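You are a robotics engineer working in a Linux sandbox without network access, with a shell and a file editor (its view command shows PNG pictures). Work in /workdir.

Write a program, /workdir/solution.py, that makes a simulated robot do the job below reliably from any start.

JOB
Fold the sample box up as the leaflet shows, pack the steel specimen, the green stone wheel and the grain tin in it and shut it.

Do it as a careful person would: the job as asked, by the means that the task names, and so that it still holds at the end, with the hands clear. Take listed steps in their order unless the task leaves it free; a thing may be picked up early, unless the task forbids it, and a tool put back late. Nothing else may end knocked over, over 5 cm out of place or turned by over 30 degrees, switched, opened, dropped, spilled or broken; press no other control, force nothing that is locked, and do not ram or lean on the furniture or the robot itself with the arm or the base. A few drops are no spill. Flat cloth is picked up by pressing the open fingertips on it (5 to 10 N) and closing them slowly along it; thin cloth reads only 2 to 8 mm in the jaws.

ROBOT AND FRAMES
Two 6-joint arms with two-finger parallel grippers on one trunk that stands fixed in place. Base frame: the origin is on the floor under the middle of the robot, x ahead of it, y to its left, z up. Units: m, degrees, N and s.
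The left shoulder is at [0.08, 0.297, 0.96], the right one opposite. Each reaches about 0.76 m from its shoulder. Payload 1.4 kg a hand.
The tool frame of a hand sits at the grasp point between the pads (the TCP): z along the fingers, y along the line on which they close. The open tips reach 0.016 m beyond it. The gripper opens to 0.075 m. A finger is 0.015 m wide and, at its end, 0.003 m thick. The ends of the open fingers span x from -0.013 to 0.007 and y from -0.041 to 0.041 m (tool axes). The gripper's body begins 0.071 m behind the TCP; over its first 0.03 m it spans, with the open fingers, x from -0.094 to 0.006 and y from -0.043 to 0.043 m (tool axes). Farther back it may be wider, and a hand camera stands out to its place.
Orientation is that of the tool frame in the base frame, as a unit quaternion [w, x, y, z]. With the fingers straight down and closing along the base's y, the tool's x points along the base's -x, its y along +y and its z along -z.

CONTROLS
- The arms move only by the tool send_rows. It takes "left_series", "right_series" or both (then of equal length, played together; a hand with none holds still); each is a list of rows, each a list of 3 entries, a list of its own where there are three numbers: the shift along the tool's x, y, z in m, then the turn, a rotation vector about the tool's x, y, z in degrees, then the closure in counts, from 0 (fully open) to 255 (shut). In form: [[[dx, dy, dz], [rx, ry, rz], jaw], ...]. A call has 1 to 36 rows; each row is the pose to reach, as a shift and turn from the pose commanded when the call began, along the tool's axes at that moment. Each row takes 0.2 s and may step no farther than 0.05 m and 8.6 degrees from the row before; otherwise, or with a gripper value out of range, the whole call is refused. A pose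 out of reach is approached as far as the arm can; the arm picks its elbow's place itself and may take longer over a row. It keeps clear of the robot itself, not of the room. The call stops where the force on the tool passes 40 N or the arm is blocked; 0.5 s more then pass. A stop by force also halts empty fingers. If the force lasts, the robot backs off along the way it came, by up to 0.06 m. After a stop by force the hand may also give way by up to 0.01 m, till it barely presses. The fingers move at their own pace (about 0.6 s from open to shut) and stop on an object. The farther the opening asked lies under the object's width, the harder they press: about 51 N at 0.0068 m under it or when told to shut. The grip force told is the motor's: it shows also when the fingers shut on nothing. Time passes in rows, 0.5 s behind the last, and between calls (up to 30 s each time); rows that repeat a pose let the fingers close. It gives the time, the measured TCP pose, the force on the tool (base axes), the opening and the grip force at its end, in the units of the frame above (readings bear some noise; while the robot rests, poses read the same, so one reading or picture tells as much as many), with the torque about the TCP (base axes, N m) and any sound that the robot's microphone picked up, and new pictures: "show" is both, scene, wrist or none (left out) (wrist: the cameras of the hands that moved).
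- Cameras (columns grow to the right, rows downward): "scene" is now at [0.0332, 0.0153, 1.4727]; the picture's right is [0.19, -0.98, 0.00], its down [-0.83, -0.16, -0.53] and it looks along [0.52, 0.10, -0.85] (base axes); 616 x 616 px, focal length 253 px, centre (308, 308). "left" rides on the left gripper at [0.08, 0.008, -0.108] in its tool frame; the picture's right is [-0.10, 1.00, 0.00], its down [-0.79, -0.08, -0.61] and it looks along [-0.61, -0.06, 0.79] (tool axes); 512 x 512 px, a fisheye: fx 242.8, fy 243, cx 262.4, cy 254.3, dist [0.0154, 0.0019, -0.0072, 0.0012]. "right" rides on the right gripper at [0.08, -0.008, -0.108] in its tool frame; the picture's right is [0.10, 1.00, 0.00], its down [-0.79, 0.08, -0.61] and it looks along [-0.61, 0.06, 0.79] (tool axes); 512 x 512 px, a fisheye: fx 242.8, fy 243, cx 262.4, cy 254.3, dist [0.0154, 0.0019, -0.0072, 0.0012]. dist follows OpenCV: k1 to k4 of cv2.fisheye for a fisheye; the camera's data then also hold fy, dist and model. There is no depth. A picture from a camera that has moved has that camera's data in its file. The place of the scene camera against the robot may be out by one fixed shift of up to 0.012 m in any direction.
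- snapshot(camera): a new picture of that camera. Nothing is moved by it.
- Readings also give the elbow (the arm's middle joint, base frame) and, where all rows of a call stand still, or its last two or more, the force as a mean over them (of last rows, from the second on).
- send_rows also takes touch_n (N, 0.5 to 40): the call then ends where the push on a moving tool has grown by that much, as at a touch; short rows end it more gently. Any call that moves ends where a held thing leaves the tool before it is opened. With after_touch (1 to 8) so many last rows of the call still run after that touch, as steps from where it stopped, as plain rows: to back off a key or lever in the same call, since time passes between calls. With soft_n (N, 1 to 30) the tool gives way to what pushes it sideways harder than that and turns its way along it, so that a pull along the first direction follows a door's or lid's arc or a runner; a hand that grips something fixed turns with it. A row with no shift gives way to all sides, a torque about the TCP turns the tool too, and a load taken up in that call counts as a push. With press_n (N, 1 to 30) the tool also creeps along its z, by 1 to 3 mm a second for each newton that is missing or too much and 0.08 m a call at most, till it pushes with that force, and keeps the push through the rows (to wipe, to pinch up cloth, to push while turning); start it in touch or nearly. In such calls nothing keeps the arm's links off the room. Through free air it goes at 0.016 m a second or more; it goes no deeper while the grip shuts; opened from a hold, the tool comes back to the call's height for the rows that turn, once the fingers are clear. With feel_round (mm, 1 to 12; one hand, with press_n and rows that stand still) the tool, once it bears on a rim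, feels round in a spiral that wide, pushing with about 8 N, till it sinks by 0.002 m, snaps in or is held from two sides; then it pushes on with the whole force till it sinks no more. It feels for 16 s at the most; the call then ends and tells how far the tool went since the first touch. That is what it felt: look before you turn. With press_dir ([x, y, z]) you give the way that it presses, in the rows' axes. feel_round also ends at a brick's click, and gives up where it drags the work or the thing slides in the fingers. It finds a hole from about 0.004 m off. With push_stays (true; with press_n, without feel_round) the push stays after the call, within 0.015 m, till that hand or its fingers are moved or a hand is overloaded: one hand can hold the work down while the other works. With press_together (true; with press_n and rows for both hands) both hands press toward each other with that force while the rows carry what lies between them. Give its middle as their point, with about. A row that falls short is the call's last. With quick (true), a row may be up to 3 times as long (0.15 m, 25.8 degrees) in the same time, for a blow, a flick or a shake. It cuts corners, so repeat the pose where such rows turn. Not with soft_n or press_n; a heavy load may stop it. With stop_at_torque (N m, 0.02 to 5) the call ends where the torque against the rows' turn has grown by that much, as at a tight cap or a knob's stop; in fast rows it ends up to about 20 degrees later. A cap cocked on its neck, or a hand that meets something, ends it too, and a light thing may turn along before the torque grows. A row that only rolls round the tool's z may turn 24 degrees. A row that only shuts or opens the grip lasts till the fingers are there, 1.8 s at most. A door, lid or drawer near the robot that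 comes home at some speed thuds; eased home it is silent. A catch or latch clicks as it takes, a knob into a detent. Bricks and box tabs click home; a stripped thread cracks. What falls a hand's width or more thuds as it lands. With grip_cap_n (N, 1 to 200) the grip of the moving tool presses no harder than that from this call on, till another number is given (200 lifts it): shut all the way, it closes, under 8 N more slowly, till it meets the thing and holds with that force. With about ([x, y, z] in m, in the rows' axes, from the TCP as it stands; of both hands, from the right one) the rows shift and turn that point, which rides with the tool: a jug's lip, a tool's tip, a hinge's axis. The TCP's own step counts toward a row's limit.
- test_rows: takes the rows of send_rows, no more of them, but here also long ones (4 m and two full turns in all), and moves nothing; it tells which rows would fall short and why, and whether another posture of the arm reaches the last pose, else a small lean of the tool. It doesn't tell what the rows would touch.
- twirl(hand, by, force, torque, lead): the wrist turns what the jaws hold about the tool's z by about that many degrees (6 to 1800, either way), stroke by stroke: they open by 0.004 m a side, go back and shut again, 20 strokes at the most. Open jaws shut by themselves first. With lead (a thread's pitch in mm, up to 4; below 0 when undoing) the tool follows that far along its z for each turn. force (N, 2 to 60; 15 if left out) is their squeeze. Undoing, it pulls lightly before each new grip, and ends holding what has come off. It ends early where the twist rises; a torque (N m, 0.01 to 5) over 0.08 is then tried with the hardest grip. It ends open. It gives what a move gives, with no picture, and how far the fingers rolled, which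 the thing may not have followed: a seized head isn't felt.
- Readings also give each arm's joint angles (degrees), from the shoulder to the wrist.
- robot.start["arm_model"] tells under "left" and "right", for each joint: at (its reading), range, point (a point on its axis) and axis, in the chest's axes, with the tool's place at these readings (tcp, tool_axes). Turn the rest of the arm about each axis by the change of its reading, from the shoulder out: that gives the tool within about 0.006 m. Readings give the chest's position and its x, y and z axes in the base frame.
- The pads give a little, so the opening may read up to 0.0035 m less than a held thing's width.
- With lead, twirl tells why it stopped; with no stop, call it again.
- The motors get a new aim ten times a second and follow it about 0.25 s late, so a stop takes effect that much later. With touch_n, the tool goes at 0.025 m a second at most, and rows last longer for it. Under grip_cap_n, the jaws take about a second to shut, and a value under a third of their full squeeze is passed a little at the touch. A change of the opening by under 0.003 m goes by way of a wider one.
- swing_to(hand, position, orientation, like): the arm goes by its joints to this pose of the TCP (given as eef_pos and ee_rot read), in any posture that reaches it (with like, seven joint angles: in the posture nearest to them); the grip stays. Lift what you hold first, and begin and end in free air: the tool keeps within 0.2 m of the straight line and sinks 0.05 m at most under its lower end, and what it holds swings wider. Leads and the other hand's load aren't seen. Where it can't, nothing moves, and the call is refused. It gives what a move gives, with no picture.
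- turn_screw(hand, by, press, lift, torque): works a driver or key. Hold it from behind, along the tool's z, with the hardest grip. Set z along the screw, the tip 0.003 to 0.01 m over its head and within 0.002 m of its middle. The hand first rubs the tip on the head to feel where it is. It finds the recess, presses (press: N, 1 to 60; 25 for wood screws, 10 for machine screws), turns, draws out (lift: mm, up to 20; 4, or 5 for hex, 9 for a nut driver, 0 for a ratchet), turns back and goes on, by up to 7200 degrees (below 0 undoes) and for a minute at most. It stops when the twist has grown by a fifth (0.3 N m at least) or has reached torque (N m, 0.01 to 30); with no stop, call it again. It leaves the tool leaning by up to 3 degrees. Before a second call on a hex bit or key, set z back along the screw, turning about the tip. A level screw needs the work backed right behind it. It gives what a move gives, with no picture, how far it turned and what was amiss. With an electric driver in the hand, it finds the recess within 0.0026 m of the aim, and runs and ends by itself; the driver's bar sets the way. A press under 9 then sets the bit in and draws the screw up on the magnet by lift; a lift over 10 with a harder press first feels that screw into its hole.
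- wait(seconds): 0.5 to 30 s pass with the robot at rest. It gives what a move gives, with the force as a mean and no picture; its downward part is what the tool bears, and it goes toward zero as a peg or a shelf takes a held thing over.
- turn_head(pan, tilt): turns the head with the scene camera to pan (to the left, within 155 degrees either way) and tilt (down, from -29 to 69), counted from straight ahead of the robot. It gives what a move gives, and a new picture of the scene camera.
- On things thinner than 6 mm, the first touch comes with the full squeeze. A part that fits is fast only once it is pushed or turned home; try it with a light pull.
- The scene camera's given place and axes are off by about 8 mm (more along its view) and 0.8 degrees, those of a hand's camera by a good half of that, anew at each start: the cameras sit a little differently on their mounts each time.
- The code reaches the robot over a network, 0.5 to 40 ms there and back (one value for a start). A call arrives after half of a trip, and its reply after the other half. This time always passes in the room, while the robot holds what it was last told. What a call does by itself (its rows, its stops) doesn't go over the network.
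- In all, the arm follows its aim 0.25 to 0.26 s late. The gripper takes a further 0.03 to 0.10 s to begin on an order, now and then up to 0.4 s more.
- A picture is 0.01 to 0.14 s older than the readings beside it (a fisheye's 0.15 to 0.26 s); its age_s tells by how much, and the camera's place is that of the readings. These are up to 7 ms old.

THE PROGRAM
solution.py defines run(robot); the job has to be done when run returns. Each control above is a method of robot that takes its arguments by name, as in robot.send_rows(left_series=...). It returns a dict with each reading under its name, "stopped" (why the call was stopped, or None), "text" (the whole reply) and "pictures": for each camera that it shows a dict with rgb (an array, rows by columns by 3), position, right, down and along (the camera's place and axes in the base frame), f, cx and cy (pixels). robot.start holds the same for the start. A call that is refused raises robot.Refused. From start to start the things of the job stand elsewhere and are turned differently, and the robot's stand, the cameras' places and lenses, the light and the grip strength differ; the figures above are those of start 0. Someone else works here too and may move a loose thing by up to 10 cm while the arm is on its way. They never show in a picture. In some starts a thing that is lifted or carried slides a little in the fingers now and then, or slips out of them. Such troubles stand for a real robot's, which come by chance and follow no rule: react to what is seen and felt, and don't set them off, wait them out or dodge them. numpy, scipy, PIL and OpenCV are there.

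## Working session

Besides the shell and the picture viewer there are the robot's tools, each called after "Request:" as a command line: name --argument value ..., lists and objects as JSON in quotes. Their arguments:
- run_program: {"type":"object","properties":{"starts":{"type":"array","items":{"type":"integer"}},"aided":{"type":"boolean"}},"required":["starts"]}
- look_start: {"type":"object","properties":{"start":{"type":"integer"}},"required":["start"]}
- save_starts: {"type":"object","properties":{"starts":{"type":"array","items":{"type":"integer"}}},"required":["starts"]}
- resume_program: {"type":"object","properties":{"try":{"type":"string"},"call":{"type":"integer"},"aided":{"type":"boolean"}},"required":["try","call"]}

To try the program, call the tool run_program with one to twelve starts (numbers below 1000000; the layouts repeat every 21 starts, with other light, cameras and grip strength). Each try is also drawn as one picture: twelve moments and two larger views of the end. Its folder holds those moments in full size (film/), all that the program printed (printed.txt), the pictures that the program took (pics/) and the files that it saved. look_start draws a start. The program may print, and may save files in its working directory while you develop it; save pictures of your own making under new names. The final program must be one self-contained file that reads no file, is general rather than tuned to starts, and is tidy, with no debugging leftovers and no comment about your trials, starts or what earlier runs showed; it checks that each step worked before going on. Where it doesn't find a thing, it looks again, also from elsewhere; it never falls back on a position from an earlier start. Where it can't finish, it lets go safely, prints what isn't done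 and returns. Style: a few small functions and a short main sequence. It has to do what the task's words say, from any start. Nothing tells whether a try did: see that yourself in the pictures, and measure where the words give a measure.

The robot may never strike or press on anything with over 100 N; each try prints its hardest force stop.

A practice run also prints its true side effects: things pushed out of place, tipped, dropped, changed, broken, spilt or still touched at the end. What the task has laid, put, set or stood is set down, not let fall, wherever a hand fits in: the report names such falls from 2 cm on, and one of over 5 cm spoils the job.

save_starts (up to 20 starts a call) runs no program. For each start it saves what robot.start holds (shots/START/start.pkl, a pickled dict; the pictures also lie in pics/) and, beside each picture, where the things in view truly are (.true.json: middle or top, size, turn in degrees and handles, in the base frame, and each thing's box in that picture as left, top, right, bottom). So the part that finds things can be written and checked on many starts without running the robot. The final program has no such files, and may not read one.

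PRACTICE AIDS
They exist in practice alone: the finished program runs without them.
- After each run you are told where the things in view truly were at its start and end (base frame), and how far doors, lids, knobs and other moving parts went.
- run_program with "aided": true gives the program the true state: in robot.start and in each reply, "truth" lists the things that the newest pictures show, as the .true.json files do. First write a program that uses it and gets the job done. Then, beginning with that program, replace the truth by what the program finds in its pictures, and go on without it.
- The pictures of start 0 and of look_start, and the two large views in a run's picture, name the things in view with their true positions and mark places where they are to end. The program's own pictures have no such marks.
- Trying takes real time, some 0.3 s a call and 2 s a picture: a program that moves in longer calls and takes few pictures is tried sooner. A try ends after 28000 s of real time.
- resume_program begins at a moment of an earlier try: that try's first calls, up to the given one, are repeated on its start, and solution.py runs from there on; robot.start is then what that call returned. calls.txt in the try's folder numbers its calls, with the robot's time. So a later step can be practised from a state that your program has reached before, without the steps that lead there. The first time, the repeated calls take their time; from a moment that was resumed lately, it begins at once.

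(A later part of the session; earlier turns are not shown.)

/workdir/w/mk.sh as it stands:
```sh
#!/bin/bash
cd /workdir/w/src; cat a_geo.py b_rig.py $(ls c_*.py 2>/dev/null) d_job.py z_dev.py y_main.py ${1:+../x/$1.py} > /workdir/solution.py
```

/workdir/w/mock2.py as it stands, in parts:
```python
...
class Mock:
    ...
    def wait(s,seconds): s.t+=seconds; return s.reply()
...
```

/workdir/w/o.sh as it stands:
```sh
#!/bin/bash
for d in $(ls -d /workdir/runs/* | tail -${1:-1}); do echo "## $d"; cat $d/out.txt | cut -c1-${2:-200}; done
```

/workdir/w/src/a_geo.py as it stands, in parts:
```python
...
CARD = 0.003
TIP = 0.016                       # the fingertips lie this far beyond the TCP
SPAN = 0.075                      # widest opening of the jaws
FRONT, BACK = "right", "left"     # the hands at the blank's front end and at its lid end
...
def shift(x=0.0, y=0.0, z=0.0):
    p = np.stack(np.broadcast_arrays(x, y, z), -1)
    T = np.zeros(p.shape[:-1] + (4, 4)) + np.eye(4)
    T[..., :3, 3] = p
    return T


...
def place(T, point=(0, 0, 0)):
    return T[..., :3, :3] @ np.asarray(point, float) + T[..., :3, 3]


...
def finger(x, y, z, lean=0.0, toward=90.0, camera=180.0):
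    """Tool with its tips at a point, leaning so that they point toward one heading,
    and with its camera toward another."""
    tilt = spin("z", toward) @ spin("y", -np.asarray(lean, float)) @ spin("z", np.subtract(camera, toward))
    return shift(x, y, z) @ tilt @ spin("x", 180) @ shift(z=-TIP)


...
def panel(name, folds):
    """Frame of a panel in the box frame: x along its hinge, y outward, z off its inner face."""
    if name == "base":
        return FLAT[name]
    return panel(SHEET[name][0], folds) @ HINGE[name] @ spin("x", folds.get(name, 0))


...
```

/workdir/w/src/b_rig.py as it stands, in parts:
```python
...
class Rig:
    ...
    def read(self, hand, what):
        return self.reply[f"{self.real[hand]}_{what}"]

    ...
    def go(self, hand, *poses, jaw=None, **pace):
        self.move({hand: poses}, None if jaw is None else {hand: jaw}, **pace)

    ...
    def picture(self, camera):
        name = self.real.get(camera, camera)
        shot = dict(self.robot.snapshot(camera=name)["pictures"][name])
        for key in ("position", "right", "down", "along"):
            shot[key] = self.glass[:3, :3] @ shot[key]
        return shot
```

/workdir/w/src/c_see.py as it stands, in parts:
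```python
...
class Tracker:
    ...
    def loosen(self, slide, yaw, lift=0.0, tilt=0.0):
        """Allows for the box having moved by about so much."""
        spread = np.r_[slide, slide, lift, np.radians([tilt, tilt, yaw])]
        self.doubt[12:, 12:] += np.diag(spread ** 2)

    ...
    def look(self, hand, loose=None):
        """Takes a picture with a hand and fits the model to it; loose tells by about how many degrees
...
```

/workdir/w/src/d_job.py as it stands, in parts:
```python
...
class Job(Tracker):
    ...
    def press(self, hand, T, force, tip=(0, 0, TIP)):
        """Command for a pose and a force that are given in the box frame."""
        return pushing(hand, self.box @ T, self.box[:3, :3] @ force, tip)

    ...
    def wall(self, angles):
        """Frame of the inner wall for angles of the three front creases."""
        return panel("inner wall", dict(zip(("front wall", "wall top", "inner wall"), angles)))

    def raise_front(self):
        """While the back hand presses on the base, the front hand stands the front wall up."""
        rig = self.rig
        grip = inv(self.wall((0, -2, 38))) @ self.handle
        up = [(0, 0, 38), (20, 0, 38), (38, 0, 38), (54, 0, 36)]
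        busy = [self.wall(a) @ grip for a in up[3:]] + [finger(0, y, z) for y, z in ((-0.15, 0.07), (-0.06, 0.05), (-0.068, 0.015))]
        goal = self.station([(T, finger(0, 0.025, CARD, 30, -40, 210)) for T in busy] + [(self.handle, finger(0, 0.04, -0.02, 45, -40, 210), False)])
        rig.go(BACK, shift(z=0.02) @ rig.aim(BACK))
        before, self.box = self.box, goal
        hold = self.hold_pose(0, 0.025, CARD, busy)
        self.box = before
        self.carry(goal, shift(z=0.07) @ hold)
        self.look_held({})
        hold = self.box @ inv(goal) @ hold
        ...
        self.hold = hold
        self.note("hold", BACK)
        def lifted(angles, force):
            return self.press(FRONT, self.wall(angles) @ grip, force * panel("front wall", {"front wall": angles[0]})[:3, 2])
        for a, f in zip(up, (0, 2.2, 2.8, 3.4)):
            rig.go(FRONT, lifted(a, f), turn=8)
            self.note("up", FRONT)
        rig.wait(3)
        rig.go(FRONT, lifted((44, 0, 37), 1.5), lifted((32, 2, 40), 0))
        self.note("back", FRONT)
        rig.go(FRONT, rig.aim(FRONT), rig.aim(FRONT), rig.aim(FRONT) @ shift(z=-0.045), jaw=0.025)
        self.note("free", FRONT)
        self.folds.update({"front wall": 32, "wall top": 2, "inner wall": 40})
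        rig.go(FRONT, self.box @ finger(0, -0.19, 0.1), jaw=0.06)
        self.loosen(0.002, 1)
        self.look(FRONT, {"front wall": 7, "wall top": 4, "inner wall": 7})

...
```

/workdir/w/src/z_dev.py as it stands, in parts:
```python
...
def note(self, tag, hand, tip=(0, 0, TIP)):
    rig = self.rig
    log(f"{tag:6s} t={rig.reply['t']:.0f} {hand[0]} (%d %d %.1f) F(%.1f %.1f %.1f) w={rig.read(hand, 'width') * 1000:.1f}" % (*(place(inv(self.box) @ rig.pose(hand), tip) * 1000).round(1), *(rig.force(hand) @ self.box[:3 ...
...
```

Request:
resume_program --try "039_start18" --call 129 --aided true

```text
start 18: the program ran to its end; ended at 266 s after 30 calls; force stops 0; side effects: sample box is still touched; sample box inner is still touched; picture: runs/042_start18/film.png
truly, at the start (base frame, m): sample box middle [0.359, 0.009, 0.741], turned 5.0 degrees; steel specimen middle [0.538, -0.221, 0.75], turned 108.0 degrees; sample box inside top [0.359, 0.011, 0.743], turned 5.0 degrees; green stone wheel middle [0.395, -0.275, 0.749], turned 56.0 degrees; grain tin middle [0.439, 0.456, 0.749], turned 141.0 degrees; sample box inner wall middle [0.372, -0.14, 0.741], turned to 0.0 degrees (shut 90.0, open 0.0); sample box lid middle [0.344, 0.195, 0.741], turned to 0.0 degrees (shut 90.0, open 0.0); sample box wall top middle [0.37, -0.113, 0.741], turned to -0.0 degrees (shut 90.0, open 0.0); sample box back wall middle [0.352, 0.105, 0.741], turned to -0.0 degrees (shut 90.0, open 0.0); sample box front wall middle [0.367, -0.086, 0.741], turned to -0.0 degrees (shut 90.0, open 0.0); sample box right lid wing middle [0.439, 0.206, 0.741], turned to 0.0 degrees (shut 90.0, open 0.0); sample box right back ear middle [0.457, 0.113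, 0.741], turned to 0.0 degrees (shut 90.0, open 0.0); sample box left lid wing middle [0.249, 0.19, 0.741], turned to 0.0 degrees (shut 90.0, open 0.0); sample box lid flap middle [0.337, 0.281, 0.741], turned to 0.0 degrees (shut 90.0, open 0.0); sample box left front ear middle [0.262, -0.096, 0.741], turned to -0.0 degrees (shut 90.0, open 0.0); sample box left back ear middle [0.246, 0.096, 0.741], turned to 0.0 degrees (shut 90.0, open 0.0)
truly, at the end (base frame, m): sample box middle [0.366, 0.11, 0.741], turned -7.0 degrees; steel specimen middle [0.538, -0.221, 0.75], turned 108.0 degrees; sample box inside top [0.366, 0.111, 0.743], turned -7.0 degrees; green stone wheel middle [0.395, -0.275, 0.749], turned 56.0 degrees; grain tin middle [0.439, 0.456, 0.749], turned 141.0 degrees; sample box wall top middle [0.353, -0.006, 0.765], turned to 44.0 degrees (shut 90.0, open 0.0); sample box inner wall middle [0.353, -0.004, 0.792], turned to 29.2 degrees (shut 90.0, open 0.0); sample box front wall middle [0.355, 0.017, 0.752], turned to 25.1 degrees (shut 90.0, open 0.0); sample box left front ear middle [0.302, 0.044, 0.769], turned to 82.4 degrees (shut 90.0, open 0.0); sample box left back ear middle [0.317, 0.187, 0.769], turned to 82.8 degrees (shut 90.0, open 0.0); sample box right front ear middle [0.413, 0.031, 0.768], turned to 82.0 degrees (shut 90.0, open 0.0); sample box back wall middle [0.377, 0.205, 0.741], turned to 0.1 degrees (shut 90.0, open 0.0); sample box left side middle [0.282, 0.119, 0.765], turned to 82.2 degrees (shut 90.0, open 0.0); sample box right back ear middle [0.431, 0.174, 0.768], turned to 83.2 degrees (shut 90.0, open 0.0); sample box right side middle [0.45, 0.1, 0.766], turned to 83.9 degrees (shut 90.0, open 0.0);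 sample box lid middle [0.388, 0.295, 0.742], turned to -0.0 degrees (shut 90.0, open 0.0)
truly, parts that move: sample box inner wall turns from 90 (shut) to 0 (open) degrees: 0 at the start, 0 to 77.7 on the way, 29.2 at the end; sample box lid turns from 90 (shut) to 0 (open) degrees: 0 at the start, 0 to 0.2 on the way, -0 at the end; sample box wall top turns from 90 (shut) to 0 (open) degrees: -0 at the start, -2.1 to 72 on the way, 44 at the end; sample box back wall turns from 90 (shut) to 0 (open) degrees: -0 at the start, -0.7 to 0.4 on the way, 0.1 at the end; sample box front wall turns from 90 (shut) to 0 (open) degrees: -0 at the start, -0 to 58 on the way, 25.1 at the end; sample box right lid wing turns from 90 (shut) to 0 (open) degrees: 0 at the start, 0 to 0 on the way, 0 at the end; sample box right back ear turns from 90 (shut) to 0 (open) degrees: 0 at the start, 0 to 83.2 on the way, 83.2 at the end; sample box left lid wing turns from 90 (shut) to 0 (open) degrees: 0 at the start, 0 to 0 on the way, 0 at the end
```

```bash
cd /workdir/w; ./o.sh
```

```text
## /workdir/runs/042_start18
==== end (call 130)
station [0.365 0.11 ] -7.0 slack 24.0
hold 30 330 210 slack 21.0
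look133 l 276/12 d(-4 1 0|0 -0 1) T:-8/-2 I:46/38 Ef:86/82 box(2 1) y-1 z1 t0 S=86 s=83 Ef=82 ef=82 Eb=83 eb=83 T=-2 I=38 
hold   t=241 l (-7 27 0.1) F(-1.6 0.7 16.4) w=0.0 box(2 1) y-1 z0 t0 
up     t=242 r (7 -138 13.2) F(-2.1 2.2 0.5) w=2.0 box(2 1) y-1 z0 t0 F=3 I=36 
up     t=243 r (6 -130 31.9) F(2.3 -0.1 -3.1) w=2.0 box(1 0) y-1 z0 t0 F=19 T=-1 I=39 
up     t=244 r (5 -116 51.6) F(-0.2 -0.6 -3.8) w=2.0 box(0 -1) y-2 z1 t0 F=40 I=34 
up     t=246 r (6 -99 61.5) F(-0.8 -4.5 -3.2) w=2.0 box(0 -1) y-2 z0 t0 F=58 I=32 
back   t=250 r (5 -121 45.1) F(3.2 0.9 -0.3) w=2.0 box(0 -1) y-2 z0 t0 F=33 I=43 
free   t=251 r (-1 -130 88.4) F(0.3 0.9 -0.8) w=25.1 box(0 -1) y-2 z0 t0 F=30 I=47 
look144 r 265/3 d(-1 -3 0|-0 0 -1) F:33/30 T:2/-1 I:40/47 box(1 2) y-1 z0 t0 
==== roll (call 145)
start  t=255 r (1 -130 60.4) F(-1.2 -0.7 0.1) w=59.8 box(1 2) y-1 z0 t0 
push   t=256 r (1 -103 72.8) F(-0.7 -2.0 0.0) w=59.8 box(1 2) y-1 z0 t0 F=38 T=2 I=63 
push   t=258 r (2 -76 79.9) F(-0.7 -1.3 0.3) w=59.8 box(1 2) y-1 z0 t0 F=43 T=3 I=78 
push   t=259 r (3 -46 69.4) F(-0.2 -2.4 0.5) w=60.3 box(1 2) y-1 z0 t0 F=30 T=2 I=66 
push   t=260 r (1 -47 55.9) F(-0.4 -1.0 -0.6) w=60.3 box(1 2) y-1 z0 t0 F=28 I=70 
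push   t=260 r (0 -53 43.7) F(0.8 -0.2 0.4) w=60.0 box(1 2) y-1 z0 t0 F=26 I=65 
push   t=261 r (-3 -66 25.8) F(1.6 1.7 0.5) w=54.1 box(1 2) y-1 z0 t0 I=60 
push   t=263 r (-7 -82 17.5) F(-0.3 -1.4 0.7) w=36.3 box(1 2) y-1 z0 t0 F=28 I=63 
shut   t=264 r (-6 -105 22.4) F(-0.6 -5.0 6.3) w=2.4 box(1 2) y-1 z0 t0 F=25 T=72 I=3 
open   t=265 r (-3 -95 20.0) F(-0.0 -4.6 1.7) w=30.9 box(1 3) y-1 z0 t0 T=44 I=29 
==== end2 (call 158)
```

```bash
cd /workdir/w; python3 - <<'E'
p='src/d_job.py'; s=open(p).read()
a=s.index('''        self.folds.update({"front wall": 32''')
s=s[:a]+'''        self.folds.update({"front wall": 30, "wall top": 0.1, "inner wall": 50})

    def roll_over(self):
        rig = self.rig
        def jaws(angle, lean, opening, force, below=0.0):
            """The lower fingertip on the outside of the front wall."""
            tip, W = (0, -opening / 2, TIP), panel("front wall", {"front wall": angle})
            T = finger(*place(W, (0, 0.03, -CARD / 2 - below)), lean) @ shift(y=opening / 2)
            return self.press(FRONT, T, force[0] * W[:3, 2] - force[1] * Z, tip)
        rig.go(FRONT, shift(z=0.03) @ jaws(30, 54, SPAN, (0, 0), 0.01) @ shift(z=-0.05), jaw=SPAN)
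        rig.go(FRONT, jaws(30, 54, SPAN, (0, 0), 0.01) @ shift(z=-0.045), rest=1)
        self.loosen(0.002, 1)
        self.look(FRONT, {"front wall": 5, "wall top": 2, "inner wall": 9})
        F = self.folds["front wall"]
        rig.go(FRONT, jaws(F, 54, SPAN, (0, 0), 0.01) @ shift(z=-0.03), jaws(F, 54, SPAN, (0, 0), 0.01), step=0.015)
        self.note("start", FRONT, (0, -SPAN / 2, TIP))
        for a, f in ((F + 8, 2), (55, 4), (72, 5), (90, 6.5)):
            rig.go(FRONT, jaws(a, 54, SPAN, (f, 0)), step=0.012)
            self.note("push", FRONT, (0, -SPAN / 2, TIP))
        for lean, opening, force in ((54, 0.046, (6, 0)), (40, 0.041, (4.5, 4)), (20, 0.033, (4, 5)), (3, 0.022, (3.5, 4)), (0, 0, (2, 2))):
            rig.go(FRONT, jaws(90, lean, max(opening, 0.01), force), jaw=opening, step=0.012, turn=5, rest=1)
            self.note("roll", FRONT, (0, -opening / 2, TIP))
        rig.wait(1)
        rig.picture(FRONT)
        rig.go(FRONT, self.box @ finger(0, -0.068, 0.028))
        self.note("slack", FRONT)
        rig.go(FRONT, self.box @ finger(0, -0.068, 0.028), jaw=0.03, rest=2)
        self.note("open", FRONT)
'''
s=s.replace("up = [(0, 0, 38), (20, 0, 38), (38, 0, 38), (54, 0, 36)]","up = [(0, 0, 38), (20, 0, 38), (38, 0, 38), (56, 0, 36)]")
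s=s.replace("lifted((32, 2, 40), 0)","lifted((31, 0, 46), 0)")
s=s.replace("((-0.15, 0.07), (-0.06, 0.05), (-0.068, 0.015))]","((-0.06, 0.03),)] + [finger(0, y, z, 54) for y, z in ((-0.115, 0.065), (-0.05, 0.06))]")
open(p,'w').write(s)
E
./mk.sh; python3 mock2.py 18 | tail -7
```

```text
==== end (call 117)
station [0.35 0.08] -7.0 slack 21.0
hold 30 330 210 slack 20.0
  MOCK call 122 left slack 5.0 row 7 of 8 [-28.  29.  53.  -7.  -2. -50.] [0.289 0.133 0.721]
==== roll (call 129)
==== end2 (call 146)
mock time 236 calls 147
```

Request:
resume_program --try "042_start18" --call 145 --aided true

```text
start 18: the program ran to its end; ended at 275 s after 20 calls; force stops 0; side effects: sample box is still touched; sample box front is still touched; sample box roll is still touched; sample box inner is still touched; picture: runs/043_start18/film.png
truly, at the start (base frame, m): sample box middle [0.359, 0.009, 0.741], turned 5.0 degrees; steel specimen middle [0.538, -0.221, 0.75], turned 108.0 degrees; sample box inside top [0.359, 0.011, 0.743], turned 5.0 degrees; green stone wheel middle [0.395, -0.275, 0.749], turned 56.0 degrees; grain tin middle [0.439, 0.456, 0.749], turned 141.0 degrees; sample box inner wall middle [0.372, -0.14, 0.741], turned to 0.0 degrees (shut 90.0, open 0.0); sample box lid middle [0.344, 0.195, 0.741], turned to 0.0 degrees (shut 90.0, open 0.0); sample box wall top middle [0.37, -0.113, 0.741], turned to -0.0 degrees (shut 90.0, open 0.0); sample box back wall middle [0.352, 0.105, 0.741], turned to -0.0 degrees (shut 90.0, open 0.0); sample box front wall middle [0.367, -0.086, 0.741], turned to -0.0 degrees (shut 90.0, open 0.0); sample box right lid wing middle [0.439, 0.206, 0.741], turned to 0.0 degrees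 (shut 90.0, open 0.0); sample box right back ear middle [0.457, 0.113, 0.741], turned to 0.0 degrees (shut 90.0, open 0.0); sample box left lid wing middle [0.249, 0.19, 0.741], turned to 0.0 degrees (shut 90.0, open 0.0); sample box lid flap middle [0.337, 0.281, 0.741], turned to 0.0 degrees (shut 90.0, open 0.0); sample box left front ear middle [0.262, -0.096, 0.741], turned to -0.0 degrees (shut 90.0, open 0.0); sample box left back ear middle [0.246, 0.096, 0.741], turned to 0.0 degrees (shut 90.0, open 0.0)
truly, at the end (base frame, m): sample box middle [0.372, 0.121, 0.745], turned -6.0 degrees; steel specimen middle [0.538, -0.221, 0.75], turned 108.0 degrees; sample box inside top [0.372, 0.123, 0.746], turned -6.0 degrees; green stone wheel middle [0.395, -0.275, 0.749], turned 56.0 degrees; grain tin middle [0.439, 0.456, 0.749], turned 141.0 degrees; sample box inner wall middle [0.366, 0.066, 0.796], turned to 119.0 degrees (shut 90.0, open 0.0); sample box wall top middle [0.364, 0.044, 0.799], turned to -6.5 degrees (shut 90.0, open 0.0); sample box front wall middle [0.364, 0.047, 0.772], turned to 81.0 degrees (shut 90.0, open 0.0); sample box left back ear middle [0.327, 0.199, 0.764], turned to 82.6 degrees (shut 90.0, open 0.0); sample box left front ear middle [0.312, 0.074, 0.77], turned to 117.8 degrees (shut 90.0, open 0.0); sample box right front ear middle [0.418, 0.048, 0.774], turned to 88.6 degrees (shut 90.0, open 0.0); sample box back wall middle [0.383, 0.216, 0.741], turned to 2.8 degrees (shut 90.0, open 0.0); sample box left side middle [0.292, 0.131, 0.769], turned to 92.1 degrees (shut 90.0, open 0.0); sample box right back ear middle [0.436, 0.187, 0.767], turned to 82.9 degrees (shut 90.0, open 0.0); sample box right side middle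 [0.455, 0.113, 0.769], turned to 86.8 degrees (shut 90.0, open 0.0); sample box lid middle [0.393, 0.306, 0.742], turned to -0.1 degrees (shut 90.0, open 0.0)
truly, parts that move: sample box inner wall turns from 90 (shut) to 0 (open) degrees: 0 at the start, 0 to 121.2 on the way, 119 at the end; sample box lid turns from 90 (shut) to 0 (open) degrees: 0 at the start, -0.1 to 0.2 on the way, -0.1 at the end; sample box wall top turns from 90 (shut) to 0 (open) degrees: -0 at the start, -6.5 to -0 on the way, -6.5 at the end; sample box back wall turns from 90 (shut) to 0 (open) degrees: -0 at the start, -0.7 to 3.3 on the way, 2.8 at the end; sample box front wall turns from 90 (shut) to 0 (open) degrees: -0 at the start, -0 to 86.6 on the way, 81 at the end; sample box right lid wing turns from 90 (shut) to 0 (open) degrees: 0 at the start, 0 to 0 on the way, 0 at the end; sample box right back ear turns from 90 (shut) to 0 (open) degrees: 0 at the start, 0 to 83.2 on the way, 82.9 at the end; sample box left lid wing turns from 90 (shut) to 0 (open) degrees: 0 at the start, 0 to 0.5 on the way, 0.5 at the end
```

```bash
cd /workdir/w; ./o.sh
```

```text
## /workdir/runs/043_start18
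==== roll (call 146)
look149 r 274/21 d(-1 1 0|0 -0 0) F:31/30 T:2/-1 I:43/47 box(2 1) y-1 z0 t0 S=84 s=82 Ef=82 ef=82 Eb=83 eb=83 F=30 I=47 
start  t=260 r (0 -105 8.6) F(0.2 -1.2 0.8) w=74.9 box(2 1) y-1 z0 t0 
push   t=261 r (2 -95 20.2) F(-0.4 -0.1 -1.9) w=74.9 box(2 1) y-1 z0 t0 F=37 
push   t=262 r (2 -88 27.0) F(0.9 -2.7 -3.8) w=74.9 box(2 1) y-1 z0 t0 F=53 
push   t=263 r (3 -82 30.7) F(0.8 -4.7 -2.2) w=74.9 box(2 1) y-1 z0 t0 Ef=85 F=66 
push   t=264 r (3 -71 33.4) F(-0.1 -4.1 -1.5) w=74.9 box(2 1) y-1 z0 t0 Ef=89 ef=89 F=87 
roll   t=265 r (5 -79 30.0) F(-2.0 -12.3 4.6) w=47.5 box(6 13) y-1 z0 t0 Ef=82 ef=82 F=51 T=-6 I=103 
roll   t=267 r (4 -77 28.2) F(0.3 -7.3 5.4) w=42.9 box(6 14) y-1 z0 t0 Ef=89 ef=92 I=118 
roll   t=268 r (6 -65 33.4) F(-0.8 -3.1 3.6) w=42.3 box(6 14) y-1 z0 t0 S=89 s=89 Ef=106 ef=109 F=68 
roll   t=269 r (7 -51 41.9) F(0.0 -5.9 2.4) w=42.8 box(7 14) y-1 z4 t3 s=92 Ef=88 ef=119 F=79 B=3 
roll   t=270 r (7 -40 45.0) F(-0.2 -3.1 -0.3) w=42.6 box(7 14) y0 z4 t3 
slack  t=273 r (7 -41 44.4) F(0.9 0.7 0.4) w=42.6 box(7 14) y0 z4 t3 T=-6 
open   t=274 r (7 -42 43.9) F(0.8 -0.7 -0.2) w=42.6 box(7 14) y0 z4 t3 
==== end2 (call 164)
```

```bash
cd /workdir/w; python3 - <<'E'
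p='src/d_job.py'; s=open(p).read()
s=s.replace('''        for a, f in ((F + 8, 2), (55, 4), (72, 5), (90, 6.5)):
            rig.go(FRONT, jaws(a, 54, SPAN, (f, 0)), step=0.012)
''','''        for a, lean, f in ((F + 8, 54, 2), (55, 58, 4), (72, 66, 5), (90, 74, 6.5)):
            rig.go(FRONT, jaws(a, lean, SPAN, (f, 0)), step=0.012)
''')
s=s.replace("((54, 0.046, (6, 0)), (40, 0.041, (4.5, 4))","((74, 0.049, (6.5, 0)), (56, 0.045, (5.5, 2)), (40, 0.040, (4.5, 4))")
open(p,'w').write(s)
E
./mk.sh; python3 mock2.py 18 | tail -5
```

```text
hold 30 330 210 slack 20.0
  MOCK call 122 left slack 5.0 row 7 of 8 [-28.  29.  53.  -7.  -2. -50.] [0.289 0.133 0.721]
==== roll (call 129)
==== end2 (call 147)
mock time 238 calls 148
```

Request:
resume_program --try "042_start18" --call 145 --aided true

```text
start 18: the program ran to its end; ended at 271 s after 15 calls; force stops 0; side effects: sample box is still touched; sample box front is still touched; sample box inner is still touched; picture: runs/044_start18/film.png
truly, at the start (base frame, m): sample box middle [0.359, 0.009, 0.741], turned 5.0 degrees; steel specimen middle [0.538, -0.221, 0.75], turned 108.0 degrees; sample box inside top [0.359, 0.011, 0.743], turned 5.0 degrees; green stone wheel middle [0.395, -0.275, 0.749], turned 56.0 degrees; grain tin middle [0.439, 0.456, 0.749], turned 141.0 degrees; sample box inner wall middle [0.372, -0.14, 0.741], turned to 0.0 degrees (shut 90.0, open 0.0); sample box lid middle [0.344, 0.195, 0.741], turned to 0.0 degrees (shut 90.0, open 0.0); sample box wall top middle [0.37, -0.113, 0.741], turned to -0.0 degrees (shut 90.0, open 0.0); sample box back wall middle [0.352, 0.105, 0.741], turned to -0.0 degrees (shut 90.0, open 0.0); sample box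 front wall middle [0.367, -0.086, 0.741], turned to -0.0 degrees (shut 90.0, open 0.0); sample box right lid wing middle [0.439, 0.206, 0.741], turned to 0.0 degrees (shut 90.0, open 0.0); sample box right back ear middle [0.457, 0.113, 0.741], turned to 0.0 degrees (shut 90.0, open 0.0); sample box left lid wing middle [0.249, 0.19, 0.741], turned to 0.0 degrees (shut 90.0, open 0.0); sample box lid flap middle [0.337, 0.281, 0.741], turned to 0.0 degrees (shut 90.0, open 0.0); sample box left front ear middle [0.262, -0.096, 0.741], turned to -0.0 degrees (shut 90.0, open 0.0); sample box left back ear middle [0.246, 0.096, 0.741], turned to 0.0 degrees (shut 90.0, open 0.0)
truly, at the end (base frame, m): sample box middle [0.367, 0.111, 0.741], turned -6.0 degrees; steel specimen middle [0.538, -0.221, 0.75], turned 108.0 degrees; sample box inside top [0.367, 0.112, 0.743], turned -6.0 degrees; green stone wheel middle [0.395, -0.275, 0.749], turned 56.0 degrees; grain tin middle [0.439, 0.456, 0.749], turned 141.0 degrees; sample box wall top middle [0.359, 0.039, 0.793], turned to 7.3 degrees (shut 90.0, open 0.0); sample box inner wall middle [0.361, 0.061, 0.786], turned to 110.3 degrees (shut 90.0, open 0.0); sample box front wall middle [0.359, 0.039, 0.766], turned to 89.0 degrees (shut 90.0, open 0.0); sample box left front ear middle [0.304, 0.049, 0.769], turned to 89.4 degrees (shut 90.0, open 0.0); sample box left back ear middle [0.317, 0.188, 0.768], turned to 82.8 degrees (shut 90.0, open 0.0); sample box right front ear middle [0.414, 0.037, 0.769], turned to 89.5 degrees (shut 90.0, open 0.0); sample box back wall middle [0.377, 0.206, 0.742], turned to 0.1 degrees (shut 90.0, open 0.0); sample box left side middle [0.283, 0.12, 0.765], turned to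 83.2 degrees (shut 90.0, open 0.0); sample box right back ear middle [0.432, 0.175, 0.768], turned to 83.1 degrees (shut 90.0, open 0.0); sample box right side middle [0.451, 0.102, 0.766], turned to 83.3 degrees (shut 90.0, open 0.0); sample box lid middle [0.387, 0.296, 0.742], turned to -0.2 degrees (shut 90.0, open 0.0)
truly, parts that move: sample box inner wall turns from 90 (shut) to 0 (open) degrees: 0 at the start, 0 to 110.3 on the way, 110.3 at the end; sample box lid turns from 90 (shut) to 0 (open) degrees: 0 at the start, -0.3 to 0 on the way, -0.2 at the end; sample box wall top turns from 90 (shut) to 0 (open) degrees: -0 at the start, -0.8 to 7.9 on the way, 7.3 at the end; sample box back wall turns from 90 (shut) to 0 (open) degrees: -0 at the start, -0 to 0.2 on the way, 0.1 at the end; sample box front wall turns from 90 (shut) to 0 (open) degrees: -0 at the start, -0 to 90.6 on the way, 89 at the end; sample box right lid wing turns from 90 (shut) to 0 (open) degrees: 0 at the start, 0 to 0 on the way, 0 at the end; sample box right back ear turns from 90 (shut) to 0 (open) degrees: 0 at the start, 0 to 83.2 on the way, 83.1 at the end; sample box left lid wing turns from 90 (shut) to 0 (open) degrees: 0 at the start, 0 to 0.5 on the way, 0.5 at the end
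```

```bash
cd /workdir/w; ./o.sh
```

```text
## /workdir/runs/044_start18
==== roll (call 146)
look149 r 230/17 d(-1 0 0|0 -0 0) F:32/30 T:2/-1 I:39/47 box(2 2) y-1 z0 t0 S=84 s=82 Ef=82 ef=82 Eb=83 eb=83 F=30 I=47 
start  t=260 r (-1 -105 9.5) F(0.0 -1.1 0.6) w=74.9 box(2 2) y-1 z0 t0 
push   t=261 r (1 -94 20.7) F(-0.6 -0.2 -2.2) w=74.9 box(2 2) y-1 z0 t0 F=37 
push   t=262 r (2 -86 28.0) F(0.8 -1.8 -3.8) w=74.9 box(2 2) y-1 z0 t0 F=56 
push   t=263 r (2 -80 31.8) F(0.9 -3.9 -2.0) w=74.9 box(2 2) y-1 z0 t0 Ef=86 ef=85 F=69 
push   t=264 r (1 -69 34.2) F(0.5 -5.3 1.1) w=74.9 box(2 2) y-1 z0 t0 Ef=91 ef=91 F=91 
roll   t=265 r (1 -68 38.6) F(-0.5 -4.5 2.2) w=48.8 box(2 3) y0 z0 t0 
roll   t=266 r (2 -68 35.4) F(-0.4 -2.2 1.5) w=44.7 box(3 4) y0 z0 t0 I=56 
roll   t=268 r (2 -67 30.7) F(0.7 -1.6 1.5) w=39.8 box(3 4) y0 z0 t0 T=6 I=84 
roll   t=270 r (3 -67 32.6) F(0.2 -1.0 1.8) w=33.5 box(3 4) y0 z0 t0 T=8 I=106 
['stopped in row 4 (right hand): the held thing left the tool; the commanded pose is now the measured one']
TROUBLE stopped in row 4 (right hand): the held thing left the tool; the commanded pose is now the measured one ['line 870, in roll_over', 'line 301, in go', 'line 283, in move', 'line 298, in send']
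```

```bash
cd /workdir/w; ls; wc -l src/*.py; cat src/a_geo.py
```

```text
S.py
a.png
all.png
cal_10.pkl
cal_18.pkl
cam.py
e1.py
e10.py
e11.py
e12.py
e13.py
e14.py
e15.py
e2.py
e3.py
e4.py
e5.py
e6.py
e7.py
e8.py
e9.py
kin.py
leaf.png
lib0.py
lib1.py
mk.sh
mock.py
mock2.py
mont.py
o.sh
opt.py
opt2.py
opt3.py
p2.py
p3.py
plan.py
rect.pkl
src
st1.py
st2.py
st3.py
t1.py
tab.py
truth.py
v1.py
v2.py
v3.py
v4.py
v5.py
v6.py
v7.py
x
  231 src/a_geo.py
   92 src/b_rig.py
  202 src/c_see.py
  352 src/d_job.py
   18 src/y_main.py
   77 src/z_dev.py
  972 total
"""Folds the sample box as the leaflet shows, packs the three goods and shuts it.

All planning is done for a blank whose lid points to the robot's left; if it points
to the right, Rig mirrors the whole world. Poses are 4x4 matrices (or arrays of them).
Box frame: origin on the table under the middle of the base, y toward the lid.
"""
import cv2
import numpy as np
from numpy.linalg import inv, norm
from scipy.linalg import block_diag
from scipy.optimize import least_squares
from scipy.spatial.transform import Rotation

TABLE = 0.74
CARD = 0.003
TIP = 0.016                       # the fingertips lie this far beyond the TCP
SPAN = 0.075                      # widest opening of the jaws
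FRONT, BACK = "right", "left"     # the hands at the blank's front end and at its lid end
OTHER = {FRONT: BACK, BACK: FRONT}
X, Y, Z = np.eye(3)


class Trouble(Exception):
    """A step did not work out."""


# ---------------------------------------------------------------- poses

def shift(x=0.0, y=0.0, z=0.0):
    p = np.stack(np.broadcast_arrays(x, y, z), -1)
    T = np.zeros(p.shape[:-1] + (4, 4)) + np.eye(4)
    T[..., :3, 3] = p
    return T


def spin(axis, degrees):
    a = np.radians(degrees)
    T = np.zeros(np.shape(a) + (4, 4)) + np.eye(4)
    i, j = ("xyz".index(axis) + 1) % 3, ("xyz".index(axis) + 2) % 3
    T[..., i, i] = T[..., j, j] = np.cos(a)
    T[..., j, i], T[..., i, j] = np.sin(a), -np.sin(a)
    return T


def twist(move, turn):
    T = shift(*np.moveaxis(move, -1, 0))
    T[..., :3, :3] = Rotation.from_rotvec(np.array(turn)).as_matrix()
    return T


def turn_of(T):
    return Rotation.from_matrix(T[:3, :3]).as_rotvec()


def apply(T, points):
    return np.asarray(points) @ np.swapaxes(T[..., :3, :3], -1, -2) + T[..., None, :3, 3]


def place(T, point=(0, 0, 0)):
    return T[..., :3, :3] @ np.asarray(point, float) + T[..., :3, 3]


def between(A, B, s):
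    T = A @ twist((0, 0, 0), turn_of(inv(A) @ B) * s)
    T[:3, 3] = place(A) * (1 - s) + place(B) * s
    return T


def on_table(x, y, yaw):
    return shift(x, y, TABLE) @ spin("z", yaw)


def yaw_of(T):
    return np.degrees(np.arctan2(-T[..., 0, 1], T[..., 1, 1]))


def planar(T):
    return shift(T[0, 3], T[1, 3]) @ spin("z", yaw_of(T))


def finger(x, y, z, lean=0.0, toward=90.0, camera=180.0):
    """Tool with its tips at a point, leaning so that they point toward one heading,
    and with its camera toward another."""
    tilt = spin("z", toward) @ spin("y", -np.asarray(lean, float)) @ spin("z", np.subtract(camera, toward))
    return shift(x, y, z) @ tilt @ spin("x", 180) @ shift(z=-TIP)


def pinch(u, v, slant, side):
    """Tool that pinches a panel from its free edge, in the panel's frame: tips at (u, v)."""
    T = np.eye(4)
    T[:3, :3] = np.c_[side * X, side * Z, -Y]
    return shift(u, v) @ spin("z", slant) @ T @ shift(z=-TIP)


# ---------------------------------------------------------------- the blank

def mirrored(half):
    return half + [(-u, v) for u, v in half[::-1]]


def handed(outline, sign):
    return [(sign * u, v) for u, v in outline[::sign]]


def ear(length):
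    return [(22, 0), (22, length - 21), (12, length), (-22, length), (-22, 0)]


WING = [(60, 0), (55, 10), (45, 20.5), (33, 29), (17, 37), (-45, 37), (-60, 0)]

# name: parent, middle of the hinge (mm), heading away from it, outline about the hinge (mm)
SHEET = {
    "base": (None, (0, 0), 90, mirrored([(81.5, -71.5), (81.5, 71.5)])),
    "front wall": ("base", (0, -71.5), -90, mirrored([(82, 0), (82, 48.2)])),
    "wall top": ("front wall", (0, -119.7), -90, mirrored([(78.5, 0), (78, 6.7)])),
    "inner wall": ("wall top", (0, -126.4), -90, mirrored([(78, 0), (75.5, 44.6)])),
    "back wall": ("base", (0, 71.5), 90, mirrored([(82, 0), (82, 48)])),
    "lid": ("back wall", (0, 119.5), 90, mirrored([(77, 0), (77, 132.9)])),
    "flap": ("lid", (0, 252.4), 90, mirrored([(69, 0), (56, 40)])),
}
for side, s in (("far", 1), ("near", -1)):
    SHEET[side + " side"] = ("base", (s * 81.5, 0), 90 - s * 90, mirrored([(68, 0), (68, 48)]))
    SHEET[side + " front ear"] = (side + " side", (s * 106, -68), -90, handed(ear(57.3), -s))
    SHEET[side + " back ear"] = (side + " side", (s * 106, 68), 90, handed(ear(55.3), s))
    SHEET[side + " wing"] = ("lid", (s * 77, 186), 90 - s * 90, handed(WING, s))
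    SHEET[side + " tab"] = ("inner wall", (s * 45, -171), -90, mirrored([(17.5, 0), (16, 2.7)]))


PANELS = list(SHEET)
FLAT = {name: shift(x / 1000, y / 1000, CARD / 2) @ spin("z", heading - 90)
        for name, (_, (x, y), heading, _) in SHEET.items()}
HINGE = {name: inv(FLAT[parent]) @ FLAT[name] for name, (parent, *_) in SHEET.items() if parent}
CREASES = [name for name in HINGE if "tab" not in name]


def panel(name, folds):
    """Frame of a panel in the box frame: x along its hinge, y outward, z off its inner face."""
    if name == "base":
        return FLAT[name]
    return panel(SHEET[name][0], folds) @ HINGE[name] @ spin("x", folds.get(name, 0))


def all_panels(folds):
    return np.stack(np.broadcast_arrays(*(panel(name, folds) for name in PANELS)), -3)


def corners(folds):
    return np.vstack([apply(panel(name, folds), [(u / 1000, v / 1000, 0) for u, v in SHEET[name][3]])
                      for name in SHEET])


# ---------------------------------------------------------------- the arms

SHOULDER = {"left": np.array([0.06, 0.3, 0.96]), "right": np.array([0.06, -0.3, 0.96])}
UPPER, LOWER, WRIST, ELBOW_SET = 0.264, 0.2522, 0.074, 13.76
STIFFNESS = np.radians([80, 80, 80, 10, 10, 10])      # N m per degree
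LINKS = (((0, 0, 0), "z"), ((0.02, 0, 0), "y"), ((0, 0, 0.264), "y"),
         ((0.245, 0, 0.06), "y"), ((WRIST, 0, 0), "z"), ((0, 0, 0), "x"))
FLANGE = shift(0.1663, 0, -0.044) @ spin("y", 90)


def joints(hand, T):
    """Joint angles for tool poses, and how much of the arm's length is left over."""
    w = place(T @ inv(FLANGE)) - SHOULDER[hand]
    swing = np.degrees(np.arctan2(w[..., 1], w[..., 0]))
    R = spin("z", -swing) @ T
    pitch = np.arctan2(-R[..., 2, 2], R[..., 0, 2])
    yaw = np.degrees(np.arcsin(np.clip(R[..., 1, 2], -1, 1)))
    R = spin("z", -yaw) @ spin("y", -np.degrees(pitch)) @ R
    roll = np.degrees(np.arctan2(R[..., 2, 1], R[..., 1, 1]))
    out = np.hypot(w[..., 0], w[..., 1]) - WRIST * np.cos(pitch) - 0.02
    up = w[..., 2] + WRIST * np.sin(pitch)
    bend = np.arccos(np.clip((out ** 2 + up ** 2 - UPPER ** 2 - LOWER ** 2) / (2 * UPPER * LOWER), -1, 1))
    lift = np.degrees(np.arctan2(out, up) - np.arctan2(LOWER * np.sin(bend), UPPER + LOWER * np.cos(bend)))
    elbow = np.degrees(bend) + ELBOW_SET - 90
    q = np.stack([swing, lift, elbow, np.degrees(pitch) - lift - elbow, yaw, roll], -1)
    return q, UPPER + LOWER - np.hypot(out, up)


def links(hand, q):
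    """Frames of the six joints and of the tool."""
    frames = [shift(*SHOULDER[hand])]
    for i, (offset, axis) in enumerate(LINKS):
        frames.append(frames[-1] @ shift(*offset) @ spin(axis, q[..., i]))
    return frames[1:] + [frames[-1] @ FLANGE]


def bent(hand, T, errors):
    """Where a tool pose gets to when the joints are off by some degrees."""
    return links(hand, joints(hand, T)[0] + errors)[-1]


def pushing(hand, T, force, tip=(0, 0, TIP)):
    """The command under which the soft arm stands at T and pushes with a force."""
    torque = [(np.cross(place(T, tip) - place(F), force) * F[..., :3, "xyz".index(axis)]).sum(-1)
              for F, (_, axis) in zip(links(hand, joints(hand, T)[0]), LINKS)]
    return bent(hand, T, np.stack(torque, -1) / STIFFNESS)


def balls(hand, T, opening=0.01):
    """Centres and radii of balls that cover the hand and the forearm."""
    body = [(-0.044, 0, z, 0.033) for z in (-0.185, -0.155, -0.125)]
    body += [(x, y, -0.086, 0.021) for x in (-0.078, -0.044, -0.01) for y in (-0.028, 0, 0.028)]
    body += [(0.039, 0, -0.137, 0.009), (0.066, 0, -0.126, 0.009), (0.088, 0, -0.118, 0.022)]
    body += [(x, s * (opening / 2 + y), z, r) for s in (-1, 1) for x, y, z, r in
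             ((-0.01, 0.007, -0.03, 0.013), (-0.008, 0.01, -0.058, 0.016), (-0.045, 0.006, -0.05, 0.014),
              (-0.032, 0.004, -0.024, 0.009), (-0.066, 0.007, -0.06, 0.012))]
    body = np.array(body)
    frames = links(hand, joints(hand, T)[0])
    forearm = apply(frames[2], np.linspace((0, 0, 0), LINKS[3][0], 4))
    motor = apply(frames[3], [(WRIST, 0, 0.045), (WRIST, 0, 0.075)])
    return (np.concatenate([apply(T, body[:, :3]), forearm, motor], -2),
            np.r_[body[:, 3], 0.055, 0.045, 0.045, 0.05, 0.036, 0.036])


def slack(hand, T, room, opening=0.01, other=None, solid=True):
    """How far tool poses are from the joint limits, the robot's body, the room and the other
    hand's poses, in degrees or millimetres, whichever is least."""
    q, spare = joints(hand, T)
    centres, radii = balls(hand, T, opening)
    ahead, height = centres[..., 0], centres[..., 2]
    gaps = [np.hypot(np.maximum(ahead - 0.155, 0), np.maximum(height - 0.895, 0)) - radii]
    if solid:
        gaps += [height - radii - TABLE + 0.015, room.to_leaflet(centres) - radii + 0.01]
    if other is not None:
        theirs, their_radii = balls(OTHER[hand], other)
        squares = ((centres ** 2).sum(-1)[..., None] + (theirs ** 2).sum(-1)[..., None, :]
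                   - 2 * centres @ np.swapaxes(theirs, -1, -2))
        gaps.append((np.sqrt(np.maximum(squares, 0)) - their_radii).min(-1) - radii - 0.008)
    limits = [88 - abs(q[..., 3]), 88 - abs(q[..., 4]), 118 - abs(q[..., 5]), 82 - q[..., 2], spare * 1000]
    return np.min(np.broadcast_arrays(*limits, *(g.min(-1) * 1000 for g in gaps)), 0)
```

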